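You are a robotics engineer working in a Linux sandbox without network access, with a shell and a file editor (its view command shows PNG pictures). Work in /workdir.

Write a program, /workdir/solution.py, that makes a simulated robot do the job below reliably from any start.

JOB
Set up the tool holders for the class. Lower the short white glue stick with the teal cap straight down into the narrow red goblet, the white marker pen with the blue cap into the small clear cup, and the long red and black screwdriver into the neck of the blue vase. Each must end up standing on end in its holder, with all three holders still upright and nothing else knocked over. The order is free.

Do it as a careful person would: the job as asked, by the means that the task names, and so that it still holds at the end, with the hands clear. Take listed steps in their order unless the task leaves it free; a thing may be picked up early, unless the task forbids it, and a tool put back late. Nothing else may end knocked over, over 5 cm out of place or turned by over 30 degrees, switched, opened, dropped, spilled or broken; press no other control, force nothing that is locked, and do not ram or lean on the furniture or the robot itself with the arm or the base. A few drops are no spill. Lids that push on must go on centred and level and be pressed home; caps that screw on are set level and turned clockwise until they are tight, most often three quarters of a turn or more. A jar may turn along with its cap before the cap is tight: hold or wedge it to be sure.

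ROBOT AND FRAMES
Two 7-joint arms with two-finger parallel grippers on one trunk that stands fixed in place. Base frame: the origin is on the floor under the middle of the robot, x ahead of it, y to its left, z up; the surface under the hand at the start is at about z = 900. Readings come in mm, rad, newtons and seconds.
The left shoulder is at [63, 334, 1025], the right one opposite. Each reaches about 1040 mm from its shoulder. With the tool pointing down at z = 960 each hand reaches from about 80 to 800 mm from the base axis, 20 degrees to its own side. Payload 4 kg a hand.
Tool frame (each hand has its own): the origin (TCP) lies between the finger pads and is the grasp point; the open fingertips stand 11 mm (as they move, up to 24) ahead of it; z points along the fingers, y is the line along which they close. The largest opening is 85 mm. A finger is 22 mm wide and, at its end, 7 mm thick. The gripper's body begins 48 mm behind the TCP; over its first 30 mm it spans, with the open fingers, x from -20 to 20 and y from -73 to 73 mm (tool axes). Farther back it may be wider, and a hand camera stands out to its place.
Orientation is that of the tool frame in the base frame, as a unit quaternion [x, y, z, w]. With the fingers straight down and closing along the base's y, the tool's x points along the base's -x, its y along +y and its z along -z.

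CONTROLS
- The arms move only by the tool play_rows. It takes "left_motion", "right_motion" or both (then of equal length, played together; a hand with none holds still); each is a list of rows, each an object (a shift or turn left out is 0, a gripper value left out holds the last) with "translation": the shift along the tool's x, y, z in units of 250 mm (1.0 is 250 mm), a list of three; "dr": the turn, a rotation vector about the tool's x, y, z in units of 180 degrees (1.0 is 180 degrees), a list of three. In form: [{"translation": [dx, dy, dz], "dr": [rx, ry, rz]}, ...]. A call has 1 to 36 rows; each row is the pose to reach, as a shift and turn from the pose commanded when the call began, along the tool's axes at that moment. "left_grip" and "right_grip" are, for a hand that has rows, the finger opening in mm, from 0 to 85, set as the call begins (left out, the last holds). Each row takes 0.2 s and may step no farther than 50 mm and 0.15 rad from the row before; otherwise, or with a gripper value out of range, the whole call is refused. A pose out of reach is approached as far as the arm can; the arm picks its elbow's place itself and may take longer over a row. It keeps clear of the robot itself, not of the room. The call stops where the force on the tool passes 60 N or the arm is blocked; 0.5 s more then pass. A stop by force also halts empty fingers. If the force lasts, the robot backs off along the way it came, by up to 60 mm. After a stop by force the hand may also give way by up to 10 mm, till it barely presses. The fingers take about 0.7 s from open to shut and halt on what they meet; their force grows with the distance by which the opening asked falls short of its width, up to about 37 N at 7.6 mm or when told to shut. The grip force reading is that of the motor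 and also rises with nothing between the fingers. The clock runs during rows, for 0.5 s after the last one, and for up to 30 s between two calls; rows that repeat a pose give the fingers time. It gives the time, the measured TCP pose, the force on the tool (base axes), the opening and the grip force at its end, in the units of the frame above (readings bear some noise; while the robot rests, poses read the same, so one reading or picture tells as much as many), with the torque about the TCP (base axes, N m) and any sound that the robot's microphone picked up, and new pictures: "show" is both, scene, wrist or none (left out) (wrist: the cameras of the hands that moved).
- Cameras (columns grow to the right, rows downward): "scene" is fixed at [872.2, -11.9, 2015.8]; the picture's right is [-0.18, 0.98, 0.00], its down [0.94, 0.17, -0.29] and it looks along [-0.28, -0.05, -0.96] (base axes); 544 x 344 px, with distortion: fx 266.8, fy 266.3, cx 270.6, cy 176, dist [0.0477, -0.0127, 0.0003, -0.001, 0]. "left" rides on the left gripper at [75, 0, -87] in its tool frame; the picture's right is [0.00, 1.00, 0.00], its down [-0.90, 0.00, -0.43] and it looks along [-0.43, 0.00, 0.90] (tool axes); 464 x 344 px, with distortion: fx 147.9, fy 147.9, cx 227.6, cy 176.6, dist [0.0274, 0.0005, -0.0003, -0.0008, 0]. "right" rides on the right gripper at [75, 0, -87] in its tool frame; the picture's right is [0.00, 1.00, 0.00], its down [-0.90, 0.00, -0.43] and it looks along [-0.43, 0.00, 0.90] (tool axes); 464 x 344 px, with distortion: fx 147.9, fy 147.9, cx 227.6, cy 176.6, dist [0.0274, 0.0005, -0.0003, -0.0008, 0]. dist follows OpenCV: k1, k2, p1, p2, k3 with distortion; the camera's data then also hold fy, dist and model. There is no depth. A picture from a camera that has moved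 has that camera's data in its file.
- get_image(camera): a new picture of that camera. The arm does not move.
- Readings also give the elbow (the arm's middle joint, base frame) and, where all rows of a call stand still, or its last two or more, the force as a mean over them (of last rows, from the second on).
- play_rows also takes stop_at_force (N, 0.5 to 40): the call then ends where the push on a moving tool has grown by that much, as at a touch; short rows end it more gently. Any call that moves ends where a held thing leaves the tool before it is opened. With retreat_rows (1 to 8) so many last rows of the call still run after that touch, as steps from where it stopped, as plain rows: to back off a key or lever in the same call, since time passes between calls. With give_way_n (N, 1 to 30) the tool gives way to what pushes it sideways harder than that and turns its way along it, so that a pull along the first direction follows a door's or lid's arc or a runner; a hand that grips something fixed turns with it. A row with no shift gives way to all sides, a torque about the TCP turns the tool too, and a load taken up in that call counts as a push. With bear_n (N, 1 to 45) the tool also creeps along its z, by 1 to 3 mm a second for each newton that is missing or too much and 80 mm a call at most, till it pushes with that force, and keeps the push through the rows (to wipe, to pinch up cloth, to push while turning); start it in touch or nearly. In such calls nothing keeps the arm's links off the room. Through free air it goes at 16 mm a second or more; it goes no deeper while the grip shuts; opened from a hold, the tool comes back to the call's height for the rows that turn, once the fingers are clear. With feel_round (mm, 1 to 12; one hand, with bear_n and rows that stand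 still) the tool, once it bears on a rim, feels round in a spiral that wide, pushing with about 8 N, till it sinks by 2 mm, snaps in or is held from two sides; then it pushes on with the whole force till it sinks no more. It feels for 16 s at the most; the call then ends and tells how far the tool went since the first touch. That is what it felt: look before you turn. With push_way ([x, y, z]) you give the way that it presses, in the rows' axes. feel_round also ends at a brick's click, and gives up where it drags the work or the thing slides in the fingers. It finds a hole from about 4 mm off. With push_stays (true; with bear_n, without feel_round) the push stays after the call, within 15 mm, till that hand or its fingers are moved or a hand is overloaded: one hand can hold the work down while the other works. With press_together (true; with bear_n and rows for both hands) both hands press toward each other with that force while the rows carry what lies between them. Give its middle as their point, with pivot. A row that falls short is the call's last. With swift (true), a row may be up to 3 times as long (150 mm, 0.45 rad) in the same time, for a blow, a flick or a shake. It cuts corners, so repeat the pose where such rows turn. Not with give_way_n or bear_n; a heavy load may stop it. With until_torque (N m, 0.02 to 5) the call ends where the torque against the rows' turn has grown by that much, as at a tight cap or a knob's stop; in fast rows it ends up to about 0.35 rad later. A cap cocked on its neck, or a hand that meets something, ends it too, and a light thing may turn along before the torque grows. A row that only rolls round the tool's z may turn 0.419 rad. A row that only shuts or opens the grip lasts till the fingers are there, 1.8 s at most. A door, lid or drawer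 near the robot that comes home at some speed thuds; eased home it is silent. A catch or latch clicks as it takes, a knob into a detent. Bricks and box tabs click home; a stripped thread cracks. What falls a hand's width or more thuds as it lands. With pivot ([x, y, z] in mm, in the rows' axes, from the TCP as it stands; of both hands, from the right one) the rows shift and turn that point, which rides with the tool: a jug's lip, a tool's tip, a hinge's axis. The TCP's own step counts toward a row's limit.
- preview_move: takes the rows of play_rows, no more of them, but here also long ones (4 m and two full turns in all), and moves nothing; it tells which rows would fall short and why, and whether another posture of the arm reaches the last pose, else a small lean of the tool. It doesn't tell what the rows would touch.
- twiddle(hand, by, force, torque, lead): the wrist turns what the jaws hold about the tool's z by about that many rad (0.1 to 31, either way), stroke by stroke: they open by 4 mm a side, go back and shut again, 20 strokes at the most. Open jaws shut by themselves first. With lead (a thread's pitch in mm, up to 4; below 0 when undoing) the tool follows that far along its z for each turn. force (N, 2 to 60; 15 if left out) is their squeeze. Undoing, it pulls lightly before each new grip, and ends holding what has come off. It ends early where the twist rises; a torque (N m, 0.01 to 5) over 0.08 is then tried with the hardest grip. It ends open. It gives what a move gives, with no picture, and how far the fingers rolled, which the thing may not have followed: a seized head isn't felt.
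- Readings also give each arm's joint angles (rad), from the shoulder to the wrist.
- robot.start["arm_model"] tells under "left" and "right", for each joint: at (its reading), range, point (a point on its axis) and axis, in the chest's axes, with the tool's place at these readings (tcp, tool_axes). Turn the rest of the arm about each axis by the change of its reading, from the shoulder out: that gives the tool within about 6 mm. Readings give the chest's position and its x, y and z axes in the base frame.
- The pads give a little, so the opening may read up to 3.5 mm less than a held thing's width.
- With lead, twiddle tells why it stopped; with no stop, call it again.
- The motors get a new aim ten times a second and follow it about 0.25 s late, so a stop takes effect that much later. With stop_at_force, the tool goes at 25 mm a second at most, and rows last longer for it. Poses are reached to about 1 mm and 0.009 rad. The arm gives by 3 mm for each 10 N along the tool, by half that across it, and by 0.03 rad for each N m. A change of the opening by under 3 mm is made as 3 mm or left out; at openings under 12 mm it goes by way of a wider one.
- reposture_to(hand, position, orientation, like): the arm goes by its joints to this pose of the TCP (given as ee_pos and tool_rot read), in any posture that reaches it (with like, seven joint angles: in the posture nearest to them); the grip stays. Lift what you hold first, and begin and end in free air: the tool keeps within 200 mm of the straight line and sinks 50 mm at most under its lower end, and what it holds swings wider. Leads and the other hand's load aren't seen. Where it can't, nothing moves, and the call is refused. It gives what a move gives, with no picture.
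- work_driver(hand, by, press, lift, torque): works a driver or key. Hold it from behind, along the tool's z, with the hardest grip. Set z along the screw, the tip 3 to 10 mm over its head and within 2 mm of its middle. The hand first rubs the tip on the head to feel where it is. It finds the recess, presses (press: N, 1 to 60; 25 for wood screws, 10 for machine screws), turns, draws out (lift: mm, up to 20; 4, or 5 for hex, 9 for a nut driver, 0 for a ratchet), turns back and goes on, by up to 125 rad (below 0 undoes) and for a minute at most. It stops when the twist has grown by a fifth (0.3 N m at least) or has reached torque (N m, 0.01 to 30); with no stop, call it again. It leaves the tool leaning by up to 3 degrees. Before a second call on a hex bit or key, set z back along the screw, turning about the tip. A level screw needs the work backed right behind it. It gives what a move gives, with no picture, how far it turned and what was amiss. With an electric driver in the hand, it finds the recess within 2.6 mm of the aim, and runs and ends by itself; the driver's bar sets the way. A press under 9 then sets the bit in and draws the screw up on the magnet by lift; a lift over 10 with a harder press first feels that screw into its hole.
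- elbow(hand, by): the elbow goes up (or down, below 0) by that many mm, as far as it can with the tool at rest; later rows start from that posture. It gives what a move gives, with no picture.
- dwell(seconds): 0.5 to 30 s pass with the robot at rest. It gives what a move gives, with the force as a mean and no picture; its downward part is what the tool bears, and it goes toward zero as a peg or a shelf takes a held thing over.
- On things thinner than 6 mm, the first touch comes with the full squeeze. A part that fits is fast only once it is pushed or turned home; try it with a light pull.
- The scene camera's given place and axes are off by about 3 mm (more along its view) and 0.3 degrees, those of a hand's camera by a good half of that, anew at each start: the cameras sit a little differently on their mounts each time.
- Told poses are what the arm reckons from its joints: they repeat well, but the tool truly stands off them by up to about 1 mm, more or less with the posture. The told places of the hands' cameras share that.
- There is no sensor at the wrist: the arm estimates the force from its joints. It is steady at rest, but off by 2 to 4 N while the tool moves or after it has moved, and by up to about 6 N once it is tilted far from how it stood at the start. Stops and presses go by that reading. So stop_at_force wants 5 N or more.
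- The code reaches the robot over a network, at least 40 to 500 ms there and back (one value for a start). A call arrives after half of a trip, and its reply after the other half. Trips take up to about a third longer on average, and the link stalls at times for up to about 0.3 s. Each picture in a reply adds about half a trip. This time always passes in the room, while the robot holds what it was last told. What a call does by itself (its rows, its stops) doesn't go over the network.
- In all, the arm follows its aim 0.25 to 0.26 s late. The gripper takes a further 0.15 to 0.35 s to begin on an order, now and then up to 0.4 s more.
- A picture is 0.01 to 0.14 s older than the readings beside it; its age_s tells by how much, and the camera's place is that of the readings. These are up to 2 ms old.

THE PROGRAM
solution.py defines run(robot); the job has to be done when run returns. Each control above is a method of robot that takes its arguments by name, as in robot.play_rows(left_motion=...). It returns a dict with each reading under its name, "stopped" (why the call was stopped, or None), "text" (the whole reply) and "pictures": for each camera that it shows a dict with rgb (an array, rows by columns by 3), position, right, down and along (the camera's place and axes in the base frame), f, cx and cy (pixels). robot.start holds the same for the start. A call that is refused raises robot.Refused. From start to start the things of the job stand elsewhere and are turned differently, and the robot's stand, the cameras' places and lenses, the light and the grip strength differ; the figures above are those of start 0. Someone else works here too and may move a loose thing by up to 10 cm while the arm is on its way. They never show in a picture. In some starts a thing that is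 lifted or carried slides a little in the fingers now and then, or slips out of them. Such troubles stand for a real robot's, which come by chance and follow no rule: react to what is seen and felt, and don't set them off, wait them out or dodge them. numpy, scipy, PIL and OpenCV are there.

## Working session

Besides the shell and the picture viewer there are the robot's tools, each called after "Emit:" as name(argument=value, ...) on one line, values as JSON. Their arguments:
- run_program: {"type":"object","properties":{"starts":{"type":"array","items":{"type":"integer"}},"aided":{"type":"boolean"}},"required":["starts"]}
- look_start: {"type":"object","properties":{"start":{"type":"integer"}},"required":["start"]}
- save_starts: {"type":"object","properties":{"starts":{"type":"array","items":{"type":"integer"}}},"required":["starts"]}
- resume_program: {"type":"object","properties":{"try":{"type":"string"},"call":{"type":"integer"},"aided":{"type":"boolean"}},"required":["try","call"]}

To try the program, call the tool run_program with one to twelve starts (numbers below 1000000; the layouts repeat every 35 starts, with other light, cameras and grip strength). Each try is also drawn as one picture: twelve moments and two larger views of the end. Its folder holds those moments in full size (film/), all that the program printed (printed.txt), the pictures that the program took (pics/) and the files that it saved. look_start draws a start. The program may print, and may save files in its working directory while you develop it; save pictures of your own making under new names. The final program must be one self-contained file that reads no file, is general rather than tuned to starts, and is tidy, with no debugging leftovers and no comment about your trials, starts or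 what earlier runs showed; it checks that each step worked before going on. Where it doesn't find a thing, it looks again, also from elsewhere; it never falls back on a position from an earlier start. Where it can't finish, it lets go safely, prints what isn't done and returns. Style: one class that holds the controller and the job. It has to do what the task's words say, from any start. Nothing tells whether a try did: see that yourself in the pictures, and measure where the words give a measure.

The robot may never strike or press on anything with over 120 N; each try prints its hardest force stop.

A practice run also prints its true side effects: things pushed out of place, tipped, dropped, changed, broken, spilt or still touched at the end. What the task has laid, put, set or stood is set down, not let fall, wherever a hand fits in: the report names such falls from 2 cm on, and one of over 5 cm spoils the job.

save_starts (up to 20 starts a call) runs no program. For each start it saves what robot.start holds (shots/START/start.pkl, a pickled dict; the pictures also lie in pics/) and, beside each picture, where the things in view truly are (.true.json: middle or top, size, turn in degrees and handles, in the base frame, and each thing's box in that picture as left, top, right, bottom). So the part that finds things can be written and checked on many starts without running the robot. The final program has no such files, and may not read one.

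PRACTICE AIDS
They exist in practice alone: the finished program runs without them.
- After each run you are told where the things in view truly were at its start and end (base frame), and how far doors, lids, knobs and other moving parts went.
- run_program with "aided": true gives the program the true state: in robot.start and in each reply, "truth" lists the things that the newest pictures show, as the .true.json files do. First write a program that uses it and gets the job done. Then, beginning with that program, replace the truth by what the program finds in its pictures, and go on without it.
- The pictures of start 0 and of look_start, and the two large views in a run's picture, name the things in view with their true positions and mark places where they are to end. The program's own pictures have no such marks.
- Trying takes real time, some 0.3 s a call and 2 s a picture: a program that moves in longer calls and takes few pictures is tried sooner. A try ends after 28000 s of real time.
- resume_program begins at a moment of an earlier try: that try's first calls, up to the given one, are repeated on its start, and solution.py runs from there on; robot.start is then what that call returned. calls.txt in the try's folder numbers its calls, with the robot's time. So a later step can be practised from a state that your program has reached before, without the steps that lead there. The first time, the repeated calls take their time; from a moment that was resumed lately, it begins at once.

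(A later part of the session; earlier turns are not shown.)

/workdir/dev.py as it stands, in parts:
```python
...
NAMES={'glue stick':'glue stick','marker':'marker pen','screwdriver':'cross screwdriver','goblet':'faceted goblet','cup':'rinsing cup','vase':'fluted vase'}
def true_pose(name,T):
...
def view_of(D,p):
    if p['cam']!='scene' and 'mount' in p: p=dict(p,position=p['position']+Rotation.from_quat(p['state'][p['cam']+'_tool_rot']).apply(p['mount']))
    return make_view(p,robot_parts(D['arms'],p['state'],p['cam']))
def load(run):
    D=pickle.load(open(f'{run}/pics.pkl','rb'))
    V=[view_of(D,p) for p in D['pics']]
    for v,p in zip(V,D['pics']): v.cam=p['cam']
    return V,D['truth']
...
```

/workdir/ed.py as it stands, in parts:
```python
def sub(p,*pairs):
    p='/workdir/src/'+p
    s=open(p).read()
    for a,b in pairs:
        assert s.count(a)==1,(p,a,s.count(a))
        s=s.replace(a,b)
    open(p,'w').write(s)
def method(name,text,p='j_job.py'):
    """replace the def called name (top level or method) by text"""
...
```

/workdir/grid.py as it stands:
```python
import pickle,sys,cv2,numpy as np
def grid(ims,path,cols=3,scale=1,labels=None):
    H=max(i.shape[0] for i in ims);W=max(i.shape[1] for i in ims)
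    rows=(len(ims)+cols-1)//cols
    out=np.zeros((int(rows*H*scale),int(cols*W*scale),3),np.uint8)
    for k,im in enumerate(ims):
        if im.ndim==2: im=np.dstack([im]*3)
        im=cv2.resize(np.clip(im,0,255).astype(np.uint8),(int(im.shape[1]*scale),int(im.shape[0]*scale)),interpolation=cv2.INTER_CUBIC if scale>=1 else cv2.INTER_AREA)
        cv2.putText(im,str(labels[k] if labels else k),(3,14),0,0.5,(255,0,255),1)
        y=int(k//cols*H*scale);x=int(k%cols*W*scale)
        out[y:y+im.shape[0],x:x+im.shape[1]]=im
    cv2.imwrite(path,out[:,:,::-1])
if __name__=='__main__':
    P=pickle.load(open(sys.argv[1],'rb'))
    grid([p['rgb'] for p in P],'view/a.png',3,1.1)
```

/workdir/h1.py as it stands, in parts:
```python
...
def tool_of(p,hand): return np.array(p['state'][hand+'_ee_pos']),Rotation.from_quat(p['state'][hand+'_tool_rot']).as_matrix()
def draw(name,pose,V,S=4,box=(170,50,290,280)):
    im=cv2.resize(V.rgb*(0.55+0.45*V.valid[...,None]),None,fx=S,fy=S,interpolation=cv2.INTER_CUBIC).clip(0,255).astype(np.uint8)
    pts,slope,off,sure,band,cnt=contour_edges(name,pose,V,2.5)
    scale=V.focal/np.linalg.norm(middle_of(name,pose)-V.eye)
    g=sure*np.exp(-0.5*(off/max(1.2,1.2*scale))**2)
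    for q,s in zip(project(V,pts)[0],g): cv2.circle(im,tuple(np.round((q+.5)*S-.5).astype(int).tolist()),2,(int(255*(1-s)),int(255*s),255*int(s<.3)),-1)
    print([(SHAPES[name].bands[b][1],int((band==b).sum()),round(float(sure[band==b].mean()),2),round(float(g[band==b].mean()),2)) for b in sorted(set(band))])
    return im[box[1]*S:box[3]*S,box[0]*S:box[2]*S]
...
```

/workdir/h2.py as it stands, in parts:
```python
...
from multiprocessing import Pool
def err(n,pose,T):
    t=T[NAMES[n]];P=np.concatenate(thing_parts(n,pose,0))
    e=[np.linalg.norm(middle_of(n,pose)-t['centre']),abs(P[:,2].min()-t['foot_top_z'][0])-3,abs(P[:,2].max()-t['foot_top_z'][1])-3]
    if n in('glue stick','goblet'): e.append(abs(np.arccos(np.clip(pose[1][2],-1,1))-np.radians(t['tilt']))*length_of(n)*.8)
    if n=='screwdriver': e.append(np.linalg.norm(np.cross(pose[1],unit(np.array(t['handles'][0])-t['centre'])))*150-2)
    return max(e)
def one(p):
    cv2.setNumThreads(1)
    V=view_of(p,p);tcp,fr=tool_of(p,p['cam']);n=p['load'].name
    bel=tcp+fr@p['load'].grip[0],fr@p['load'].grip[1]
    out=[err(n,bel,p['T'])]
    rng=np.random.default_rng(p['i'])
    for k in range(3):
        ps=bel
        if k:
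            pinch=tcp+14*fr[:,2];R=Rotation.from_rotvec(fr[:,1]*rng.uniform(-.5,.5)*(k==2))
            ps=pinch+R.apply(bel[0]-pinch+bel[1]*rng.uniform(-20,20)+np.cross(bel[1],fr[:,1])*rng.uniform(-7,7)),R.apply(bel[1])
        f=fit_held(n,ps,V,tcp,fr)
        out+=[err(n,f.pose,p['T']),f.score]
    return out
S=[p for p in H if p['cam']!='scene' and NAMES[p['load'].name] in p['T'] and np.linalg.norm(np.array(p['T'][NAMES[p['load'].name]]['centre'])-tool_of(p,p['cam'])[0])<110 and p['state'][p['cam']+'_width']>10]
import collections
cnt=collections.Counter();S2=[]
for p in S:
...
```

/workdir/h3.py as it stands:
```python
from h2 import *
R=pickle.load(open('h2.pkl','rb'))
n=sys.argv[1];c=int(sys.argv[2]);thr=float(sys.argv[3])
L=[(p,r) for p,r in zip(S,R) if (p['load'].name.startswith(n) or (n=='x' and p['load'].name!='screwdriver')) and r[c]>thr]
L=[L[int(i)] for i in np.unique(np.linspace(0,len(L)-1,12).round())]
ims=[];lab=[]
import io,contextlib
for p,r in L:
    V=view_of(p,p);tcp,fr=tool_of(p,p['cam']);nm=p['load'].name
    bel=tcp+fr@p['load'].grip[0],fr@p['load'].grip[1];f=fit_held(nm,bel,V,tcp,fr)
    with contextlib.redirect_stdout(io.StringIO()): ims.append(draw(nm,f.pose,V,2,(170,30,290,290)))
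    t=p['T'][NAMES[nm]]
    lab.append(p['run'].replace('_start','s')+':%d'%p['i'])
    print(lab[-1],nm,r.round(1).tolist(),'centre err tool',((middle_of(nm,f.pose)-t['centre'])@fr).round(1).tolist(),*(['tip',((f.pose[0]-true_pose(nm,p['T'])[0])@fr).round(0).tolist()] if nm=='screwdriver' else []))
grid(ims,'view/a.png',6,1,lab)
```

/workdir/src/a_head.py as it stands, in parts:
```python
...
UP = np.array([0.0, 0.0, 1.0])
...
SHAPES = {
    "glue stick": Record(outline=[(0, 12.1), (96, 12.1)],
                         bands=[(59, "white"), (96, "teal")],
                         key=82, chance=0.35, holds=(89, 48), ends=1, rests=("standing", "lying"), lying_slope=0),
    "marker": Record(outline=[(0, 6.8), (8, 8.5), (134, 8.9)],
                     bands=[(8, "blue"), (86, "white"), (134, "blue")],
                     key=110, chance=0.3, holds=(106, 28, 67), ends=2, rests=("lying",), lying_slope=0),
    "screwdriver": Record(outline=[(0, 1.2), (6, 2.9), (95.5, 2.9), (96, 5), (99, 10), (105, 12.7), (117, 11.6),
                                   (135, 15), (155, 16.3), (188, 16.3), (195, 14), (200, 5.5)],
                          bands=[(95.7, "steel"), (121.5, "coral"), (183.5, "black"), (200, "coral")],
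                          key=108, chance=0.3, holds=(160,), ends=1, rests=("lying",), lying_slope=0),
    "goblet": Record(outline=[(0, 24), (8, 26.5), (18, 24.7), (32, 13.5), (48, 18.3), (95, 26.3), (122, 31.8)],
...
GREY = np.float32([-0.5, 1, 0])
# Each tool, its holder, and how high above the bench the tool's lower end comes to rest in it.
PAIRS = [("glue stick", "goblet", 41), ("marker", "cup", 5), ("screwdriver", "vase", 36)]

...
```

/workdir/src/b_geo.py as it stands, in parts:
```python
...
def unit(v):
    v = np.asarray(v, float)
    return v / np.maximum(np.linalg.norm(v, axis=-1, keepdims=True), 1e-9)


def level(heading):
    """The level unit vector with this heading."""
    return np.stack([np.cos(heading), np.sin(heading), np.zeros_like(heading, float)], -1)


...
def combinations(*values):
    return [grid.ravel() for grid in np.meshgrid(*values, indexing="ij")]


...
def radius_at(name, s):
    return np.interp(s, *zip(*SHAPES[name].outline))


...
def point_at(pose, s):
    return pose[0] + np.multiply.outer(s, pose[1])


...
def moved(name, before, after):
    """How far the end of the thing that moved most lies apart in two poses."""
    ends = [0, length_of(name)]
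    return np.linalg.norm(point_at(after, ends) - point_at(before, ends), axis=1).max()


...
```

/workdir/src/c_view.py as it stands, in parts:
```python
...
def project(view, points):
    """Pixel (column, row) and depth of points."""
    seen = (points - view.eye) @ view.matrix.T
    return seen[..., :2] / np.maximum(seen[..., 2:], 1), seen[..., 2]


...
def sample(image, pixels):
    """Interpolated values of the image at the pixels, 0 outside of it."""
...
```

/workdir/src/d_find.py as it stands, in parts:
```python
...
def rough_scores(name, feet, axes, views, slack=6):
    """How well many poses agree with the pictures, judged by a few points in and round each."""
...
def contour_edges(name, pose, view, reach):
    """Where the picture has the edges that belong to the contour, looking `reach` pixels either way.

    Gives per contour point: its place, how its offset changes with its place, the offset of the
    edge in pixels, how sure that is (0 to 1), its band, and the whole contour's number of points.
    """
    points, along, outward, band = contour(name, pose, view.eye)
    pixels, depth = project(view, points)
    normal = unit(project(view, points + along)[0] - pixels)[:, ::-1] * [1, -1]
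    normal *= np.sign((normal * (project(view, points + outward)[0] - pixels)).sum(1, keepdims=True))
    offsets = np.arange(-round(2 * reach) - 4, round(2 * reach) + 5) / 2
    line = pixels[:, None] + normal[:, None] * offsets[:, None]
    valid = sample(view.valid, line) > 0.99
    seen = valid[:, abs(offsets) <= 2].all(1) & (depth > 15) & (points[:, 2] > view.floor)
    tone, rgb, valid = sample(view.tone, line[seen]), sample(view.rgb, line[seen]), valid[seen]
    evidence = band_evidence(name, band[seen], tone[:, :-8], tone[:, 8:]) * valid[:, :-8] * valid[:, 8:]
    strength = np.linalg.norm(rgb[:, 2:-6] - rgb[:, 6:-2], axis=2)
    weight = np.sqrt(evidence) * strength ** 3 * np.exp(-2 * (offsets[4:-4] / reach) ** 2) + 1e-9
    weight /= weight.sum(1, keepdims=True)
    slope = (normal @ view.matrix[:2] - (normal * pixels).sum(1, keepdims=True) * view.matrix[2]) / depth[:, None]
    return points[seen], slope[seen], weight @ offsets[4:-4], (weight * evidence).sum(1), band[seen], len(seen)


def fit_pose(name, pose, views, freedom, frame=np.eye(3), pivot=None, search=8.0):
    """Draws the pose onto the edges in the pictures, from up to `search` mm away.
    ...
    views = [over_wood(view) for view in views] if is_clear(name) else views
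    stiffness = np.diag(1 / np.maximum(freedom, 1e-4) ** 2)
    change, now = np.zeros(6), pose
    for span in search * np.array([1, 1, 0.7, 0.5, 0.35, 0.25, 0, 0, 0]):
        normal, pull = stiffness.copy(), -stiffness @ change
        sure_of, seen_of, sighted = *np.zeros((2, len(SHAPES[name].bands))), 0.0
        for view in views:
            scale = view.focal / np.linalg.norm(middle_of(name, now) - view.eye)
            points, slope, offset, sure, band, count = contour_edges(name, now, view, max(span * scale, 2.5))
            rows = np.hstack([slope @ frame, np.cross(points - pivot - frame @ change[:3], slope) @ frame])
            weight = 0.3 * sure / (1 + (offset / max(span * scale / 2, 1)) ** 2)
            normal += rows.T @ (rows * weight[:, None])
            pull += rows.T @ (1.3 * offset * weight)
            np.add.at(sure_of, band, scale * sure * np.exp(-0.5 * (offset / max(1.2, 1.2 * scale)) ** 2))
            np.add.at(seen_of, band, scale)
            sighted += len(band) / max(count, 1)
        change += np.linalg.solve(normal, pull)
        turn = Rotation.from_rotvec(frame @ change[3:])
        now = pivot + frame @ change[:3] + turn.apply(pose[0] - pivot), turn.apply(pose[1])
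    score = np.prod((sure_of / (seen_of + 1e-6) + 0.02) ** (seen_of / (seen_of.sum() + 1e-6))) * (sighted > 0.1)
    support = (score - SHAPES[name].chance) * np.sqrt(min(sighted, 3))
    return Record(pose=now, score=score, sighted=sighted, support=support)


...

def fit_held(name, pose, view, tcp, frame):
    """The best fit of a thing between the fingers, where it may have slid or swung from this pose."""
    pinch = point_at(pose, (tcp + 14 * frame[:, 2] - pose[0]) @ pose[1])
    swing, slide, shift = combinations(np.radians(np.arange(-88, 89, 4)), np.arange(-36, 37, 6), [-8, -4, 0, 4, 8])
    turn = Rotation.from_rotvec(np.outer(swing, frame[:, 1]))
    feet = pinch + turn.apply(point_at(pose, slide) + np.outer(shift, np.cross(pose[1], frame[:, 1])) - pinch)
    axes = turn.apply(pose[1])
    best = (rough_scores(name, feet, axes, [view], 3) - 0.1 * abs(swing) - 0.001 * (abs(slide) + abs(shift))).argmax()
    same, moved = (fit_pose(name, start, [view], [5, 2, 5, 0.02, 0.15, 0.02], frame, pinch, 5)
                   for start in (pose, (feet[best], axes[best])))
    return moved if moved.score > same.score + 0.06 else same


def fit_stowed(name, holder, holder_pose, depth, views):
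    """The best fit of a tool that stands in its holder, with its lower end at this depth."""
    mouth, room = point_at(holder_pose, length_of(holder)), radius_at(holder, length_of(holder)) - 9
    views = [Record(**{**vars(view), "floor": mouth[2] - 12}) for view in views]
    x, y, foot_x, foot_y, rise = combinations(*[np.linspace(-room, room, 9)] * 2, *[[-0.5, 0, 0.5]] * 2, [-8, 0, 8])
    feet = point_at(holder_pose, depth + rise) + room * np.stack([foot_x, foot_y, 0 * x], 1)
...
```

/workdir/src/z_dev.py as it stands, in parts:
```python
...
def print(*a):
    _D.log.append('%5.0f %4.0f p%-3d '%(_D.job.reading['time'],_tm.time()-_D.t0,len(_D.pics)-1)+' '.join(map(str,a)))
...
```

View /workdir/view/a.png

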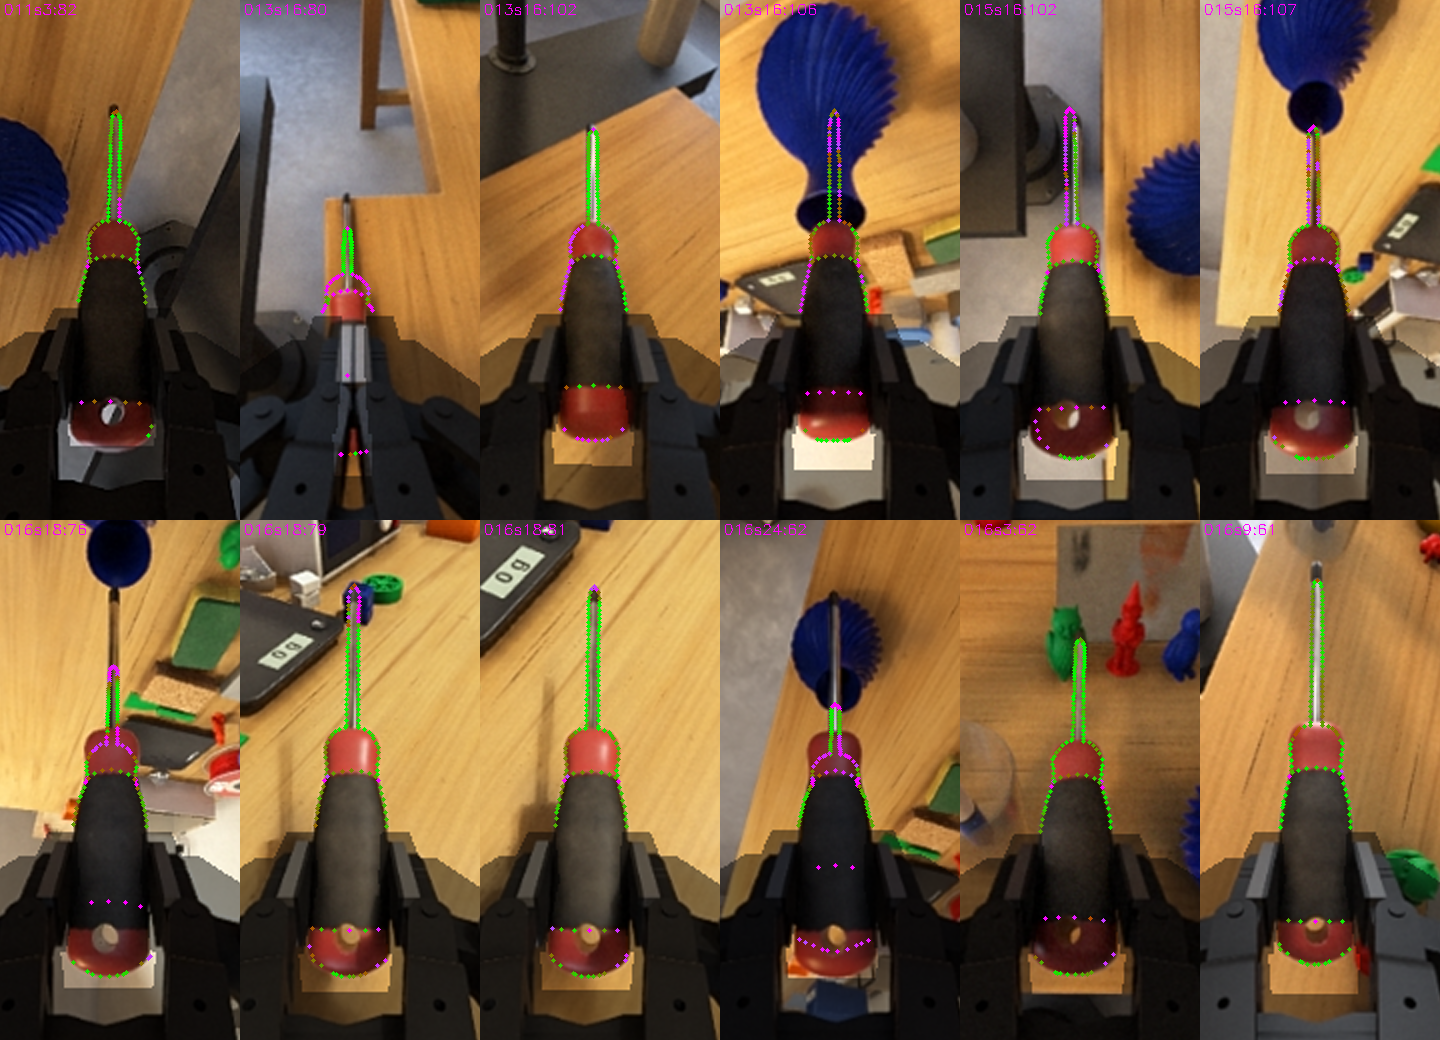

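```bash
cd /workdir && cat > h4.py <<'E'
from h2 import *
rows=[];ang=[]
ss=np.arange(-10,215,0.25)
big=[]
for p in S:
    if p['load'].name!='screwdriver': continue
    t=p['T'][NAMES['screwdriver']];V=view_of(p,p);tcp,fr=tool_of(p,p['cam'])
    c=np.array(t['centre']);u=unit(np.array(t['handles'][0])-c)
    ct,ut=(c-tcp)@fr,u@fr
    ang.append((p['run'][:3]+'s'+p['run'][9:],p['i'],round(np.degrees(np.arctan2(-ut[0],-ut[2]))),round(np.degrees(ut[1])),*(ct+62*ut).round().astype(int).tolist(),p['state'][p['cam']+'_width']))
    ut[1]=0;ct[1]=0;u=fr@unit(ut);c=tcp+fr@ct
    tow=V.eye-c;tow=unit(tow-(tow@u)*u)
    P=c+np.outer(ss-102,u)+np.outer(radius_at('screwdriver',ss-4),tow)
    rows.append(sample(V.rgb,project(V,P)[0]))
im=np.repeat(np.array(rows),4,0).clip(0,255).astype(np.uint8).copy()
for s in range(0,211,10): x=int((s+10)*4);cv2.line(im,(x,0),(x,12),(255,255,255),1);cv2.putText(im,str(s),(x-10,24),0,.35,(0,255,255),1)
cv2.imwrite('view/a.png',im[...,::-1])
last=None
for a in ang:
    if a[0]>'011':
        print(('\n'+a[0]+' ' if a[0]!=last else '')+'%d:%d°(%d,%d)'%(a[1],a[2],a[4],a[6]),end=' ');last=a[0]
E
python3 h4.py
```

```text
011s1 63:61°(0,14) 64:60°(1,14) 65:60°(1,14) 66:59°(1,14) 67:59°(1,14) 
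011s2 77:50°(1,17) 78:50°(1,17) 79:51°(1,17) 80:50°(1,17) 81:50°(2,16) 
011s3 77:51°(0,17) 78:49°(2,17) 79:50°(1,18) 80:49°(2,17) 81:49°(2,17) 82:43°(-2,18) 83:44°(-2,17) 84:43°(-2,17) 85:43°(-1,18) 86:43°(-1,18) 87:43°(-2,17) 88:43°(-2,17) 230:41°(1,15) 231:41°(1,16) 
013s16 80:40°(-53,59) 87:40°(0,16) 94:106°(2,17) 95:106°(2,16) 97:106°(2,16) 102:34°(2,24) 103:34°(2,24) 105:33°(2,24) 106:34°(2,24) 
015s16 97:40°(0,17) 98:40°(1,17) 100:41°(1,17) 101:40°(1,17) 102:40°(2,17) 103:41°(1,17) 104:41°(1,18) 105:41°(1,17) 107:41°(1,18) 108:40°(1,17) 
016s12 56:-91°(0,14) 57:-91°(0,15) 59:-90°(0,13) 60:-90°(0,14) 
016s18 74:50°(1,17) 75:50°(1,17) 76:51°(1,17) 77:50°(1,17) 79:50°(1,17) 80:50°(1,17) 81:50°(1,17) 82:49°(0,18) 84:49°(1,17) 91:55°(0,17) 92:54°(1,16) 94:54°(1,17) 95:54°(1,17) 
016s24 59:49°(1,16) 60:50°(1,15) 62:49°(1,15) 63:50°(1,16) 
016s26 172:41°(1,18) 173:41°(0,19) 175:41°(0,20) 176:41°(0,18) 177:41°(1,19) 178:40°(1,19) 179:39°(0,19) 181:39°(0,19) 182:40°(-1,19) 
016s3 62:40°(1,17) 63:41°(1,18) 65:41°(1,17) 66:41°(0,17) 
016s9 61:56°(1,22) 62:56°(2,22) 64:56°(1,22) 65:56°(2,22) 
```

View /workdir/view/a.png

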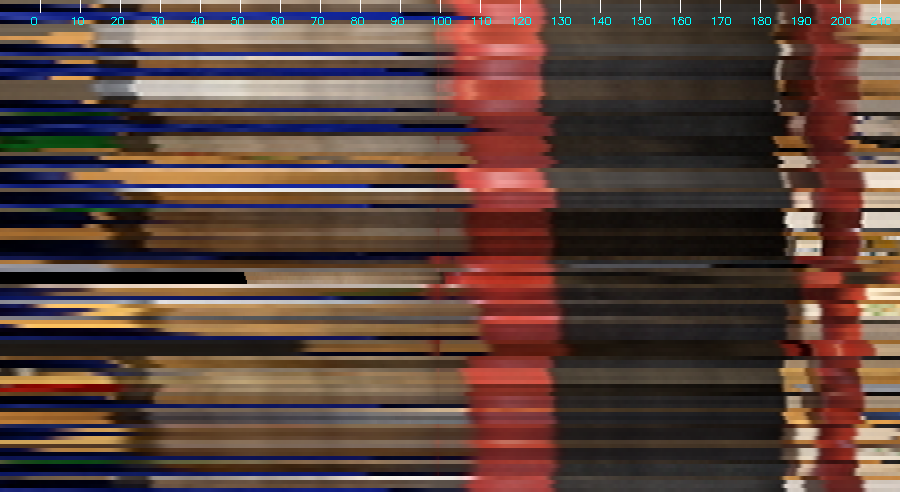

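```bash
cd /workdir && cat > h5.py <<'E'
from dev import *
ss=np.arange(-10,215,0.25);ims=[]
for run in sorted(glob.glob('runs/01[156]*')):
    D=pickle.load(open(run+'/pics.pkl','rb'))
    for i,p in enumerate(D['pics'][:170]):
        t=p['T'].get(NAMES['screwdriver'])
        if p['cam']=='scene' or not t or t['tilt'] or p['load']: continue
        ps=true_pose('screwdriver',p['T']);c=np.array(t['centre']);u=ps[1]
        d=np.linalg.norm(c-p['position'])
        if d>240: continue
        V=view_of(D,p)
        tow=V.eye-c;a=np.degrees(np.arccos(unit(tow)@u));tow=unit(tow-(tow@u)*u);side=np.cross(u,tow)
        y=np.arange(-20,20,.5)[:,None];r=radius_at('screwdriver',ss-4)[None]
        P=c+(ss-102)[None,:,None]*u+y[...,None]*side+np.sqrt(np.maximum(r*r-y*y,0))[...,None]*tow*0
        im=sample(V.rgb,project(V,P)[0]).clip(0,255).astype(np.uint8).copy()
        cv2.putText(im,f'{run[5:]}:{i} a{a:.0f} d{d:.0f}',(150,12),0,.4,(255,255,255),1)
        for s in (0,10,100,125,187,204): x=int((s+10)*4);cv2.line(im,(x,0),(x,25),(0,255,255),1)
        ims.append((a,im))
ims.sort(key=lambda x:x[0]);print(len(ims))
ims=[ims[int(i)] for i in np.linspace(0,len(ims)-1,11)]
cv2.imwrite('view/a.png',np.vstack([i for _,i in ims])[...,::-1])
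E
python3 h5.py
```

```text
59
```

View /workdir/view/a.png

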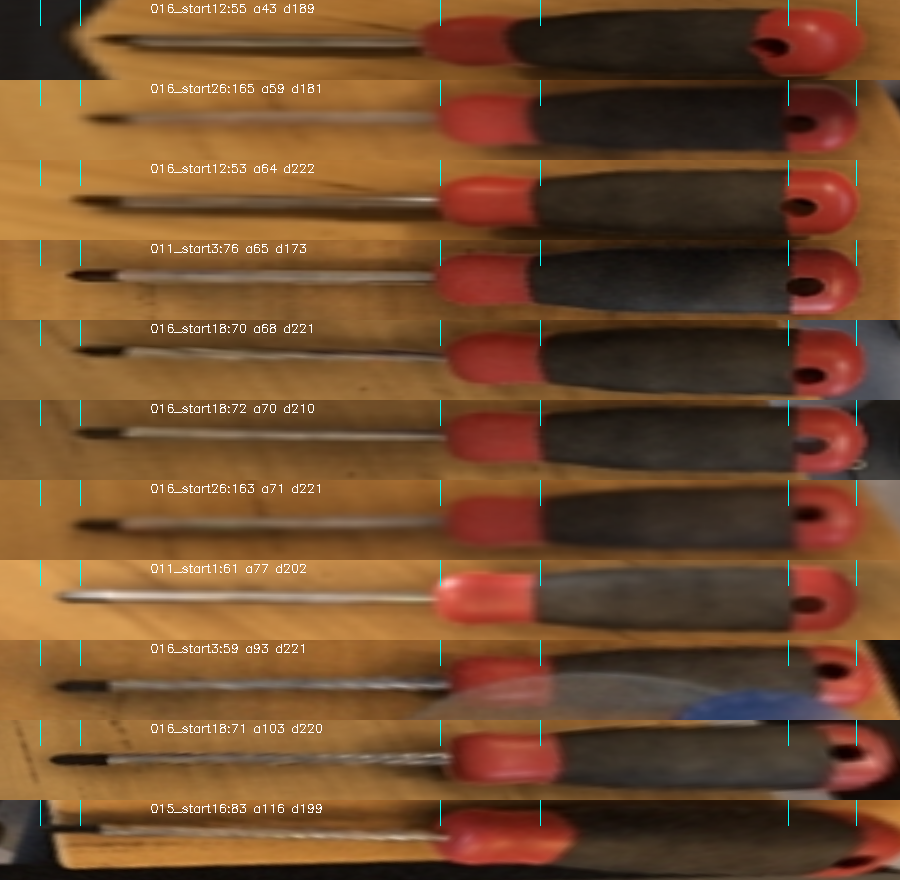

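```bash
cd /workdir && cat > h6.py <<'E'
from dev import *
VS=[]
for run in sorted(glob.glob('runs/01[156]*')):
    D=pickle.load(open(run+'/pics.pkl','rb'))
    for i,p in enumerate(D['pics'][:170]):
        t=p['T'].get(NAMES['screwdriver'])
        if p['cam']=='scene' or not t or t['tilt'] or p['load']: continue
        c=np.array(t['centre']);c[2]=915;u=-level(np.radians(t['yaw']))
        if np.linalg.norm(c-p['position'])>240: continue
        V=view_of(D,p);B=np.stack([u,np.cross(UP,u),UP],1)
        V.eye=(V.eye-c)@B+[0,0,915];V.matrix=V.matrix@B;VS.append(V)
pose=np.array([-98.5,0,904]),unit([1,0,.065])
f=fit_pose('screwdriver',pose,VS,[5,5,5,.1,.1,.1],search=4);print(len(VS),f)
foot,u=f.pose
ss=np.arange(-10,215,0.2);y=np.arange(-22,22,.2)[:,None];out=[]
for lo,hi in((0,66),(66,80),(80,110)):
  for surf in (0,1):
    acc=0;w=0
    for V in VS:
        tow=V.eye-foot-140*u;a=np.degrees(np.arccos(unit(tow)@u));tow=unit(tow-(tow@u)*u);side=np.cross(u,tow)
        if not lo<a<=hi: continue
        g=fit_pose('screwdriver',f.pose,[V],[3,3,0,0,0,.02],search=3).pose
        r=radius_at('screwdriver',ss)[None]
        P=g[0]+ss[None,:,None]*g[1]+y[...,None]*side+np.sqrt(np.maximum(r*r-y*y,0))[...,None]*tow*surf
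        px=project(V,P)[0];v=sample(V.valid,px)[...,None];acc=acc+sample(V.rgb,px)*v;w=w+v
    im=(acc/(w+1e-6)).clip(0,255).astype(np.uint8).copy()
    for s in range(0,211,10): x=int((s+10)*5);cv2.line(im,(x,0),(x,12),(255,255,255),1);cv2.putText(im,str(s),(x-10,24),0,.4,(0,255,255),1)
    for s,r in SHAPES['screwdriver'].outline:
        for k in(1,-1): cv2.circle(im,(int((s+10)*5),int((22+k*r)*5)),2,(0,255,0),-1)
    for s,_ in SHAPES['screwdriver'].bands: cv2.circle(im,(int((s+10)*5),110),2,(0,255,255),-1)
    if surf or hi>100: out.append(im)
cv2.imwrite('view/a.png',np.vstack(out)[...,::-1])
E
python3 h6.py
```

```text
59 namespace(pose=(array([-96.92795223,   1.62883254, 907.28329434]), array([ 0.99862187, -0.00857604,  0.05177651])), score=np.float64(0.7347758585848229), sighted=53.47308941359257, support=np.float64(0.7530538769732944))
```

View /workdir/view/a.png

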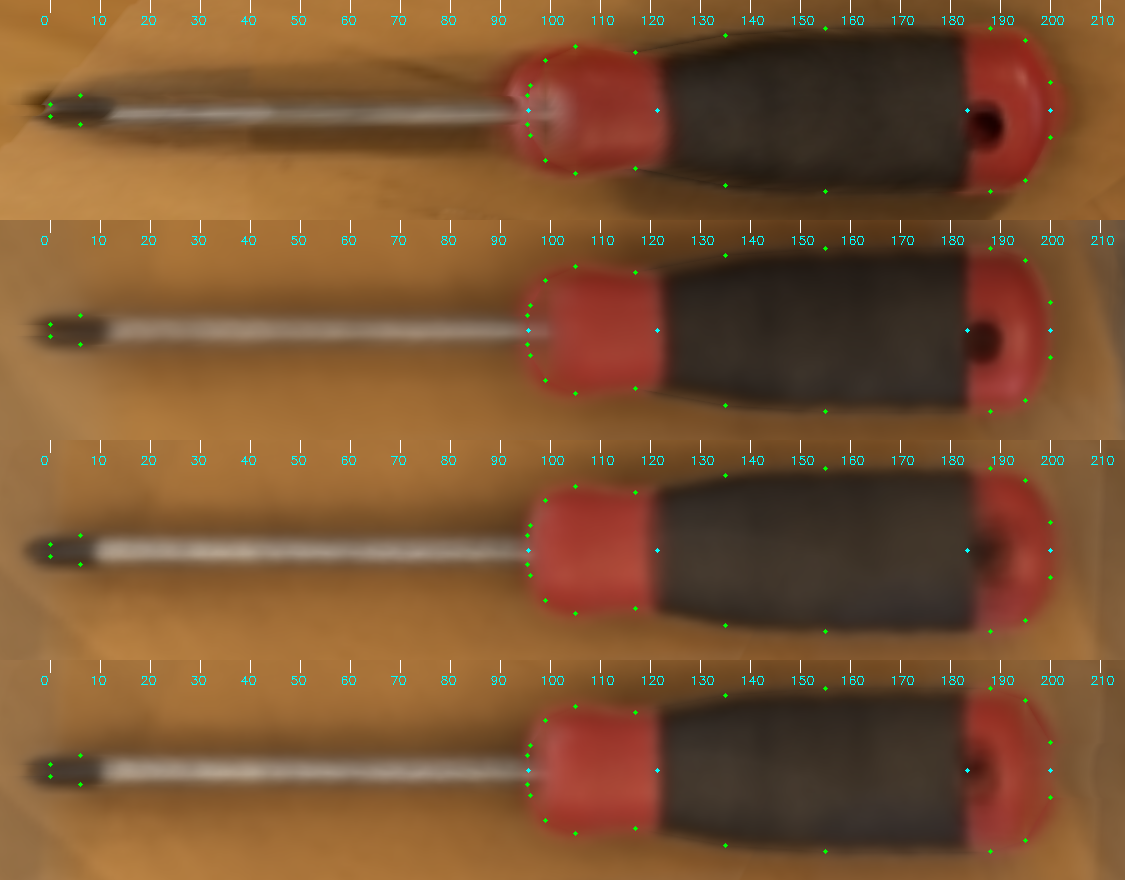

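```bash
cd /workdir && cp -r src src_v22 && cat ed.py && python3 - <<'E'
from ed import *
sub('a_head.py',
('''outline=[(0, 1.2), (6, 2.9), (95.5, 2.9), (96, 5), (99, 10), (105, 12.7), (117, 11.6),
                                   (135, 15), (155, 16.3), (188, 16.3), (195, 14), (200, 5.5)],
                          bands=[(95.7, "steel"), (121.5, "coral"), (183.5, "black"), (200, "coral")],
                          key=108, chance=0.3, holds=(160,), ends=1, rests=("lying",), lying_slope=0),''',
'''outline=[(0, 1), (6, 2.9), (99, 2.9), (99.5, 5), (103, 10), (109, 12.7), (121, 11.8),
                                   (139, 15), (159, 16.2), (190, 16.1), (199, 13.3), (204, 5.5)],
                          bands=[(14.5, "black"), (99.2, "steel"), (126.3, "coral"), (187.5, "black"), (204, "coral")],
                          key=112, chance=0.3, holds=(162,), ends=1, rests=("lying",), lying_slope=0.055),'''),
('"vase", 36)','"vase", 33)'))
s=open('h2.py').read()
s=s.replace('''def err(n,pose,T):
    t=T[NAMES[n]];''','''Z={}
for p in H:
    if p['load'].name=='screwdriver' and p['cam']!='scene':
        k=p['run'],tuple(p['load'].origin[0]);t=p['T'][NAMES['screwdriver']];fr=tool_of(p,p['cam'])[1]
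        Z.setdefault(k,UP@fr if t['tilt']<16 else None)
        p['T']=dict(p['T'],z=None if Z[k] is None else fr@Z[k])
def sd_pose(T):
    t=T[NAMES['screwdriver']];c=np.array(t['centre']);u=unit(np.array(t['handles'][0])-c);y=unit(np.cross(T['z'],u));B=np.stack([u,y,np.cross(u,y)],1)
    return c+B@[-101,1.6,-8.3],B@unit([1,-.0086,.055])
def err(n,pose,T):
    if n=='screwdriver': return moved(n,pose,sd_pose(T))
    t=T[NAMES[n]];''')
s=s.replace("S=[p for p in H if ","S=[p for p in H if p['T'].get('z',1) is not None and (p['run'],p['i'])!=('013_start16',80) and ")
open('h2.py','w').write(s)
s=open('h3.py').read().replace("true_pose(nm,p['T'])","sd_pose(p['T'])");open('h3.py','w').write(s)
E
export OMP_NUM_THREADS=1 OPENBLAS_NUM_THREADS=1; python3 h2.py; python3 h3.py x 1 8
```

```text
def sub(p,*pairs):
    p='/workdir/src/'+p
    s=open(p).read()
    for a,b in pairs:
        assert s.count(a)==1,(p,a,s.count(a))
        s=s.replace(a,b)
    open(p,'w').write(s)
def method(name,text,p='j_job.py'):
    """replace the def called name (top level or method) by text"""
    import ast
    p='/workdir/src/'+p
    s=open(p).read();L=s.split('\n')
    n=[n for n in ast.walk(ast.parse(s)) if isinstance(n,ast.FunctionDef) and n.name==name]
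    n=max(n,key=lambda n:n.col_offset) if name=='run' else n[0]
    a=min([n.lineno]+[d.lineno for d in n.decorator_list])
    L[a-1:n.end_lineno]=text.strip('\n').split('\n')
    open(p,'w').write('\n'.join(L))
glue stick 64 score [0.18 0.27 0.67] | prior: med 2.1 p90 4.2 >8:3 >14:2 | same: med 2.0 p90 3.8 >8:5 >14:3 | slid: med 2.8 p90 26.2 >8:15 >14:11 | swung: med 3.2 p90 25.4 >8:18 >14:17 |
goblet 24 score [0.1  0.23 0.65] | prior: med 8.6 p90 23.7 >8:12 >14:9 | same: med 6.7 p90 21.7 >8:11 >14:8 | slid: med 7.8 p90 18.2 >8:12 >14:7 | swung: med 13.4 p90 33.2 >8:16 >14:11 |
marker 78 score [0.09 0.28 0.62] | prior: med 3.0 p90 5.3 >8:1 >14:1 | same: med 2.8 p90 5.3 >8:1 >14:1 | slid: med 3.1 p90 7.0 >8:5 >14:2 | swung: med 4.1 p90 15.7 >8:21 >14:12 |
screwdriver 113 score [0.29 0.34 0.56] | prior: med 6.3 p90 16.3 >8:37 >14:15 | same: med 4.5 p90 9.3 >8:19 >14:6 | slid: med 5.9 p90 30.4 >8:40 >14:24 | swung: med 5.9 p90 37.9 >8:43 >14:30 |
98 bad 17.930630922317505
011s2:59 marker [17.8, 17.8, 0.8, 21.6, 0.8, 20.5, 0.8] centre err tool [3.4, -2.9, -8.9]
011s2:194 glue stick [2.2, 103.4, 0.3, 82.5, 0.3, 74.7, 0.2] centre err tool [-8.0, -2.5, -55.1]
011s3:158 glue stick [16.4, 13.6, 0.5, 22.0, 0.5, 25.8, 0.5] centre err tool [-5.7, 0.0, 6.8]
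011s3:159 glue stick [13.3, 10.4, 0.7, 10.1, 0.7, 38.9, 0.5] centre err tool [-4.7, -0.7, 5.1]
013s16:37 goblet [23.5, 20.0, 0.5, 17.2, 0.6, 17.7, 0.6] centre err tool [1.2, 0.7, -5.3]
013s16:39 goblet [20.7, 18.0, 0.6, 16.4, 0.6, 17.7, 0.6] centre err tool [0.5, 0.9, -3.8]
015s16:44 goblet [9.8, 9.3, 0.8, 9.3, 0.8, 13.4, 0.5] centre err tool [-1.0, -0.1, -0.6]
016s12:34 glue stick [1.4, 45.8, 0.3, 33.3, 0.2, 44.7, 0.3] centre err tool [-14.6, 1.3, 9.5]
016s26:39 goblet [18.7, 17.6, 0.7, 17.9, 0.7, 17.5, 0.7] centre err tool [-0.8, -0.3, -0.3]
016s26:41 goblet [18.2, 17.6, 0.7, 18.3, 0.7, 15.6, 0.3] centre err tool [0.1, -1.3, 0.1]
016s26:57 goblet [23.7, 22.5, 0.1, 9.7, 0.7, 36.9, 0.1] centre err tool [-10.2, -1.3, -17.0]
016s26:59 goblet [23.7, 24.3, 0.1, 18.8, 0.5, 33.9, 0.1] centre err tool [-15.9, 0.8, -18.3]
```

View /workdir/view/a.png

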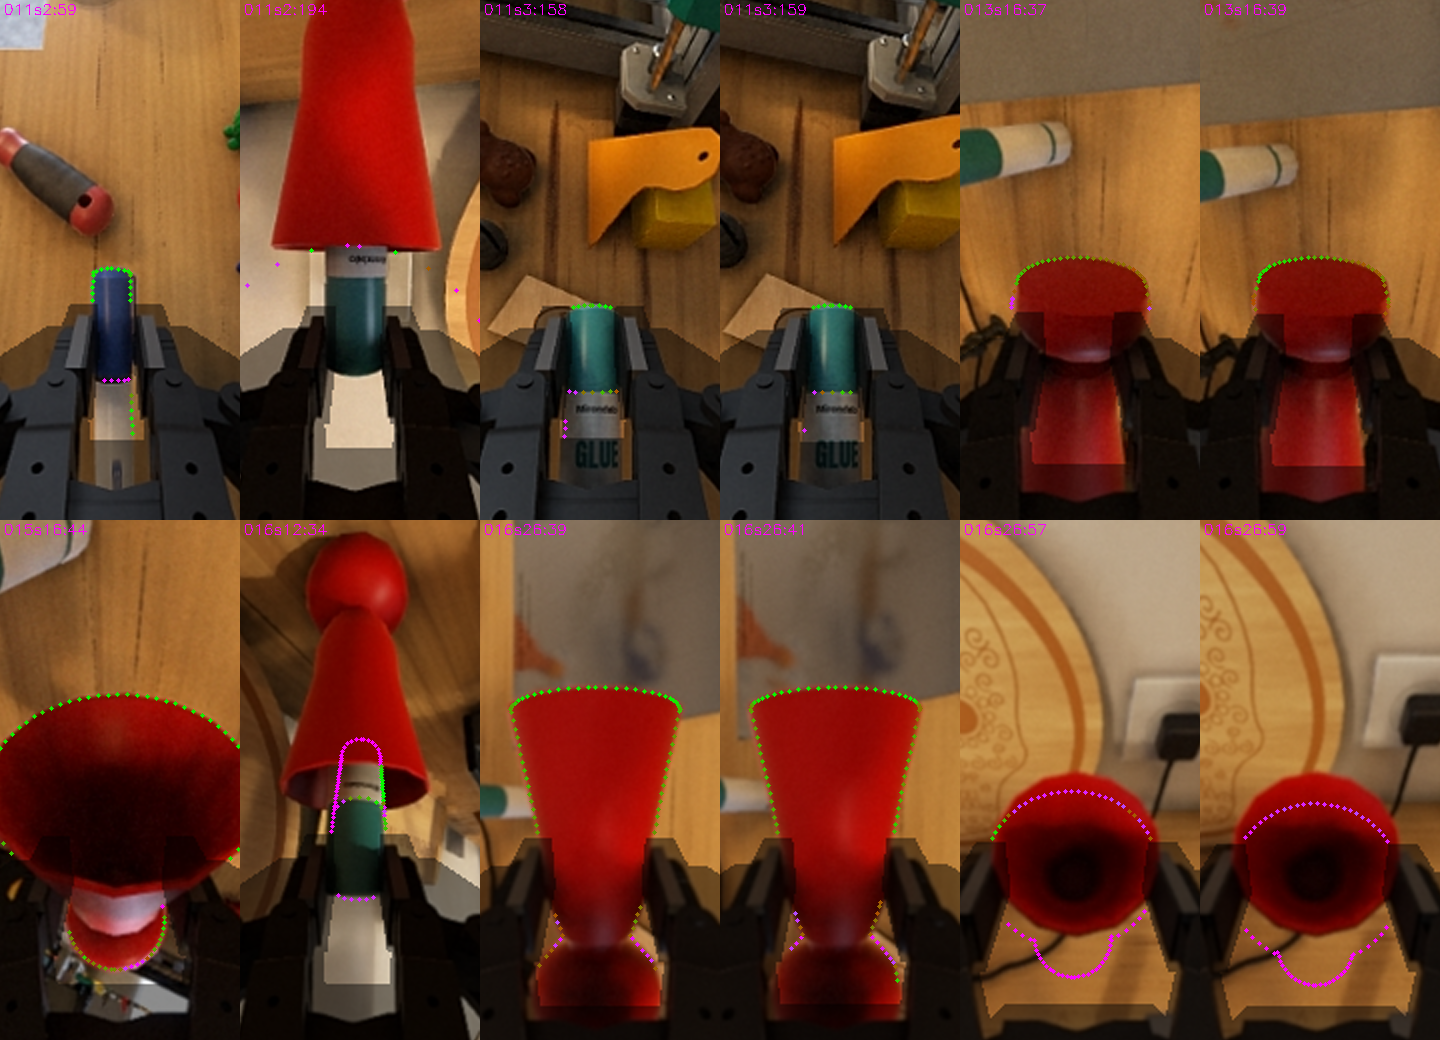

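```bash
cd /workdir && python3 - <<'E'
s=open('h2.py').read()
s=s.replace("import collections\n","""import collections,re
USED={(r[5:],int(l.split()[2][1:])) for r in glob.glob('runs/0*') if os.path.exists(r+'/log.txt') for l in open(r+'/log.txt') if re.search(r' held \\d',l)}
S=[p for p in S if (p['run'],p['i']) in USED]
""")
s=s.replace("    if n in('glue stick','goblet'): e.append","    if n in('glue stick','goblet'): e=e[:1];e.append")
open('h2.py','w').write(s)
E
export OMP_NUM_THREADS=1 OPENBLAS_NUM_THREADS=1; python3 h2.py; python3 - <<'E'
import sys;sys.path.insert(0,'/workdir')
from ed import *
sub('d_find.py',
('''    edge in pixels, how sure that is (0 to 1), its band, and the whole contour's number of points.
''','''    edge in pixels, how sure that is (0 to 1), its band and how much it counts; then the share of
    the contour that is in sight.
'''),
('''    normal = unit(project(view, points + along)[0] - pixels)[:, ::-1] * [1, -1]
''','''    tangent = project(view, points + along)[0] - pixels
    normal = unit(tangent)[:, ::-1] * [1, -1]
'''),
('''    return points[seen], slope[seen], weight @ offsets[4:-4], (weight * evidence).sum(1), band[seen], len(seen)
''','''    steel = np.array([colour == "steel" for _, colour in SHAPES[name].bands])[band[seen]]
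    size = np.linalg.norm(tangent[seen], axis=1) * np.where(steel, 0.4 * (abs(tone[:, -1] @ GREY) < 0.2), 1)
    return (points[seen], slope[seen], weight @ offsets[4:-4], (weight * evidence).sum(1) * (size > 0), band[seen],
            size, seen.sum() / max(len(seen), 1))
'''),
('sure, band, count = contour_edges','sure, band, size, share = contour_edges'),
('np.add.at(sure_of, band, scale * sure','np.add.at(sure_of, band, size * sure'),
('np.add.at(seen_of, band, scale)','np.add.at(seen_of, band, size)'),
('sighted += len(band) / max(count, 1)','sighted += share'),
('sighted=sighted, support=support)','sighted=sighted, support=support, length=seen_of.sum())'),
)
method('fit_held','''
def fit_held(name, pose, view, tcp, frame):
    """The best fit of a thing between the fingers, where it may have slid or swung from this pose."""
    pinch = point_at(pose, (tcp + 14 * frame[:, 2] - pose[0]) @ pose[1])
    swing, slide, shift = combinations(np.radians(np.arange(-88, 89, 4)), np.arange(-36, 37, 4), np.arange(-12, 13, 4))
    turn = Rotation.from_rotvec(np.outer(swing, frame[:, 1]))
    feet = pinch + turn.apply(point_at(pose, slide) + np.outer(shift, np.cross(pose[1], frame[:, 1])) - pinch)
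    axes = turn.apply(pose[1])
    scores = rough_scores(name, feet, axes, [view], 3) - 0.1 * abs(swing) - 0.001 * (abs(slide) + abs(shift))
    starts = [pose]
    for _ in range(12):
        best = scores.argmax()
        starts.append((feet[best], axes[best]))
        scores[(abs(swing - swing[best]) < 0.15) & (abs(slide - slide[best]) < 5)] = -1
    fits = [fit_pose(name, start, [view], [5, 2, 5, 0.02, 0.15, 0.02], frame, pinch, 5) for start in starts]
    longest = max(fit.length for fit in fits) + 1
    return max(fits, key=lambda fit: (fit.score - 0.2) * np.sqrt(fit.length / longest) - 0.001 * moved(name, pose, fit.pose))
''','d_find.py')
E
sed -i 's/sure,band,cnt=contour_edges/sure,band,size,cnt=contour_edges/' h1.py; python3 h2.py 30
```

```text
glue stick 54 score [0.33 0.5  0.68] | prior: med 2.0 p90 6.0 >8:3 >14:1 | same: med 1.9 p90 3.6 >8:3 >14:0 | slid: med 2.3 p90 10.7 >8:7 >14:5 | swung: med 2.3 p90 23.2 >8:11 >14:11 |
goblet 24 score [0.1  0.23 0.65] | prior: med 4.0 p90 23.6 >8:6 >14:4 | same: med 2.3 p90 19.2 >8:4 >14:3 | slid: med 2.6 p90 9.6 >8:6 >14:1 | swung: med 8.3 p90 28.1 >8:12 >14:7 |
marker 63 score [0.24 0.38 0.62] | prior: med 2.8 p90 5.1 >8:1 >14:1 | same: med 2.9 p90 4.9 >8:1 >14:1 | slid: med 3.0 p90 6.8 >8:4 >14:2 | swung: med 3.7 p90 14.4 >8:13 >14:7 |
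screwdriver 82 score [0.34 0.38 0.58] | prior: med 6.6 p90 15.2 >8:28 >14:10 | same: med 4.9 p90 10.5 >8:16 >14:5 | slid: med 5.6 p90 22.1 >8:26 >14:13 | swung: med 5.9 p90 37.9 >8:27 >14:17 |
61 bad 15.478336811065674
glue stick 54 score [0.33 0.5  0.68] | prior: med 2.0 p90 6.0 >8:3 >14:1 | same: med 2.0 p90 4.3 >8:5 >14:2 | slid: med 2.2 p90 8.3 >8:6 >14:4 | swung: med 2.3 p90 14.9 >8:7 >14:7 |
goblet 24 score [0.48 0.51 0.71] | prior: med 4.0 p90 23.6 >8:6 >14:4 | same: med 2.2 p90 14.3 >8:6 >14:3 | slid: med 2.6 p90 12.5 >8:7 >14:2 | swung: med 2.2 p90 23.1 >8:8 >14:6 |
marker 63 score [0.27 0.41 0.63] | prior: med 2.8 p90 5.1 >8:1 >14:1 | same: med 2.9 p90 5.1 >8:2 >14:1 | slid: med 2.8 p90 5.7 >8:2 >14:0 | swung: med 3.0 p90 5.1 >8:2 >14:0 |
screwdriver 82 score [0.36 0.48 0.6 ] | prior: med 6.6 p90 15.2 >8:28 >14:10 | same: med 4.4 p90 9.1 >8:16 >14:0 | slid: med 4.6 p90 9.1 >8:12 >14:1 | swung: med 4.8 p90 10.2 >8:19 >14:5 |
009s2:53 screwdriver [7.82, 13.33, 0.62, 3.69, 0.6, 15.46, 0.63]
009s3:76 screwdriver [5.87, 13.69, 0.59, 15.5, 0.58, 13.55, 0.59]
011s1:63 screwdriver [6.93, 12.59, 0.66, 2.97, 0.62, 3.35, 0.62]
011s2:59 marker [17.79, 19.1, 0.81, 12.61, 0.8, 6.21, 0.81]
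011s2:191 glue stick [1.31, 18.7, 0.35, 19.02, 0.35, 17.07, 0.33]
011s2:192 glue stick [0.9, 1.32, 0.33, 29.18, 0.39, 28.46, 0.37]
011s3:156 glue stick [1.61, 1.64, 0.68, 6.07, 0.68, 51.82, 0.71]
011s3:157 glue stick [14.57, 22.28, 0.56, 21.61, 0.52, 36.33, 0.54]
011s3:158 glue stick [13.17, 11.43, 0.51, 18.73, 0.55, 26.34, 0.52]
011s3:159 glue stick [10.68, 8.28, 0.66, 8.6, 0.66, 14.41, 0.5]
015s16:34 goblet [7.44, 13.9, 0.79, 13.28, 0.8, 18.36, 0.85]
015s16:36 goblet [3.28, 19.69, 0.87, 16.9, 0.85, 19.57, 0.89]
015s16:61 glue stick [4.62, 13.47, 0.77, 12.23, 0.78, 15.15, 0.77]
015s16:98 screwdriver [13.49, 10.72, 0.36, 11.67, 0.37, 32.3, 0.39]
015s16:107 screwdriver [6.14, 11.3, 0.4, 11.19, 0.4, 12.13, 0.4]
016s18:35 goblet [3.33, 1.69, 0.49, 9.43, 0.49, 44.26, 0.64]
016s18:94 screwdriver [6.45, 3.02, 0.52, 11.73, 0.5, 68.11, 0.5]
016s24:59 screwdriver [11.25, 2.0, 0.54, 2.17, 0.54, 19.27, 0.48]
016s24:62 screwdriver [72.66, 8.26, 0.53, 6.65, 0.56, 11.0, 0.49]
016s26:56 goblet [23.42, 21.63, 0.48, 10.75, 0.63, 43.14, 0.28]
016s26:57 goblet [23.69, 11.57, 0.72, 9.67, 0.77, 23.37, 0.44]
016s26:59 goblet [23.69, 14.53, 0.68, 18.82, 0.61, 22.39, 0.55]
016s26:179 screwdriver [12.14, 4.07, 0.48, 4.19, 0.47, 19.42, 0.49]
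23 bad 75.32475566864014
```

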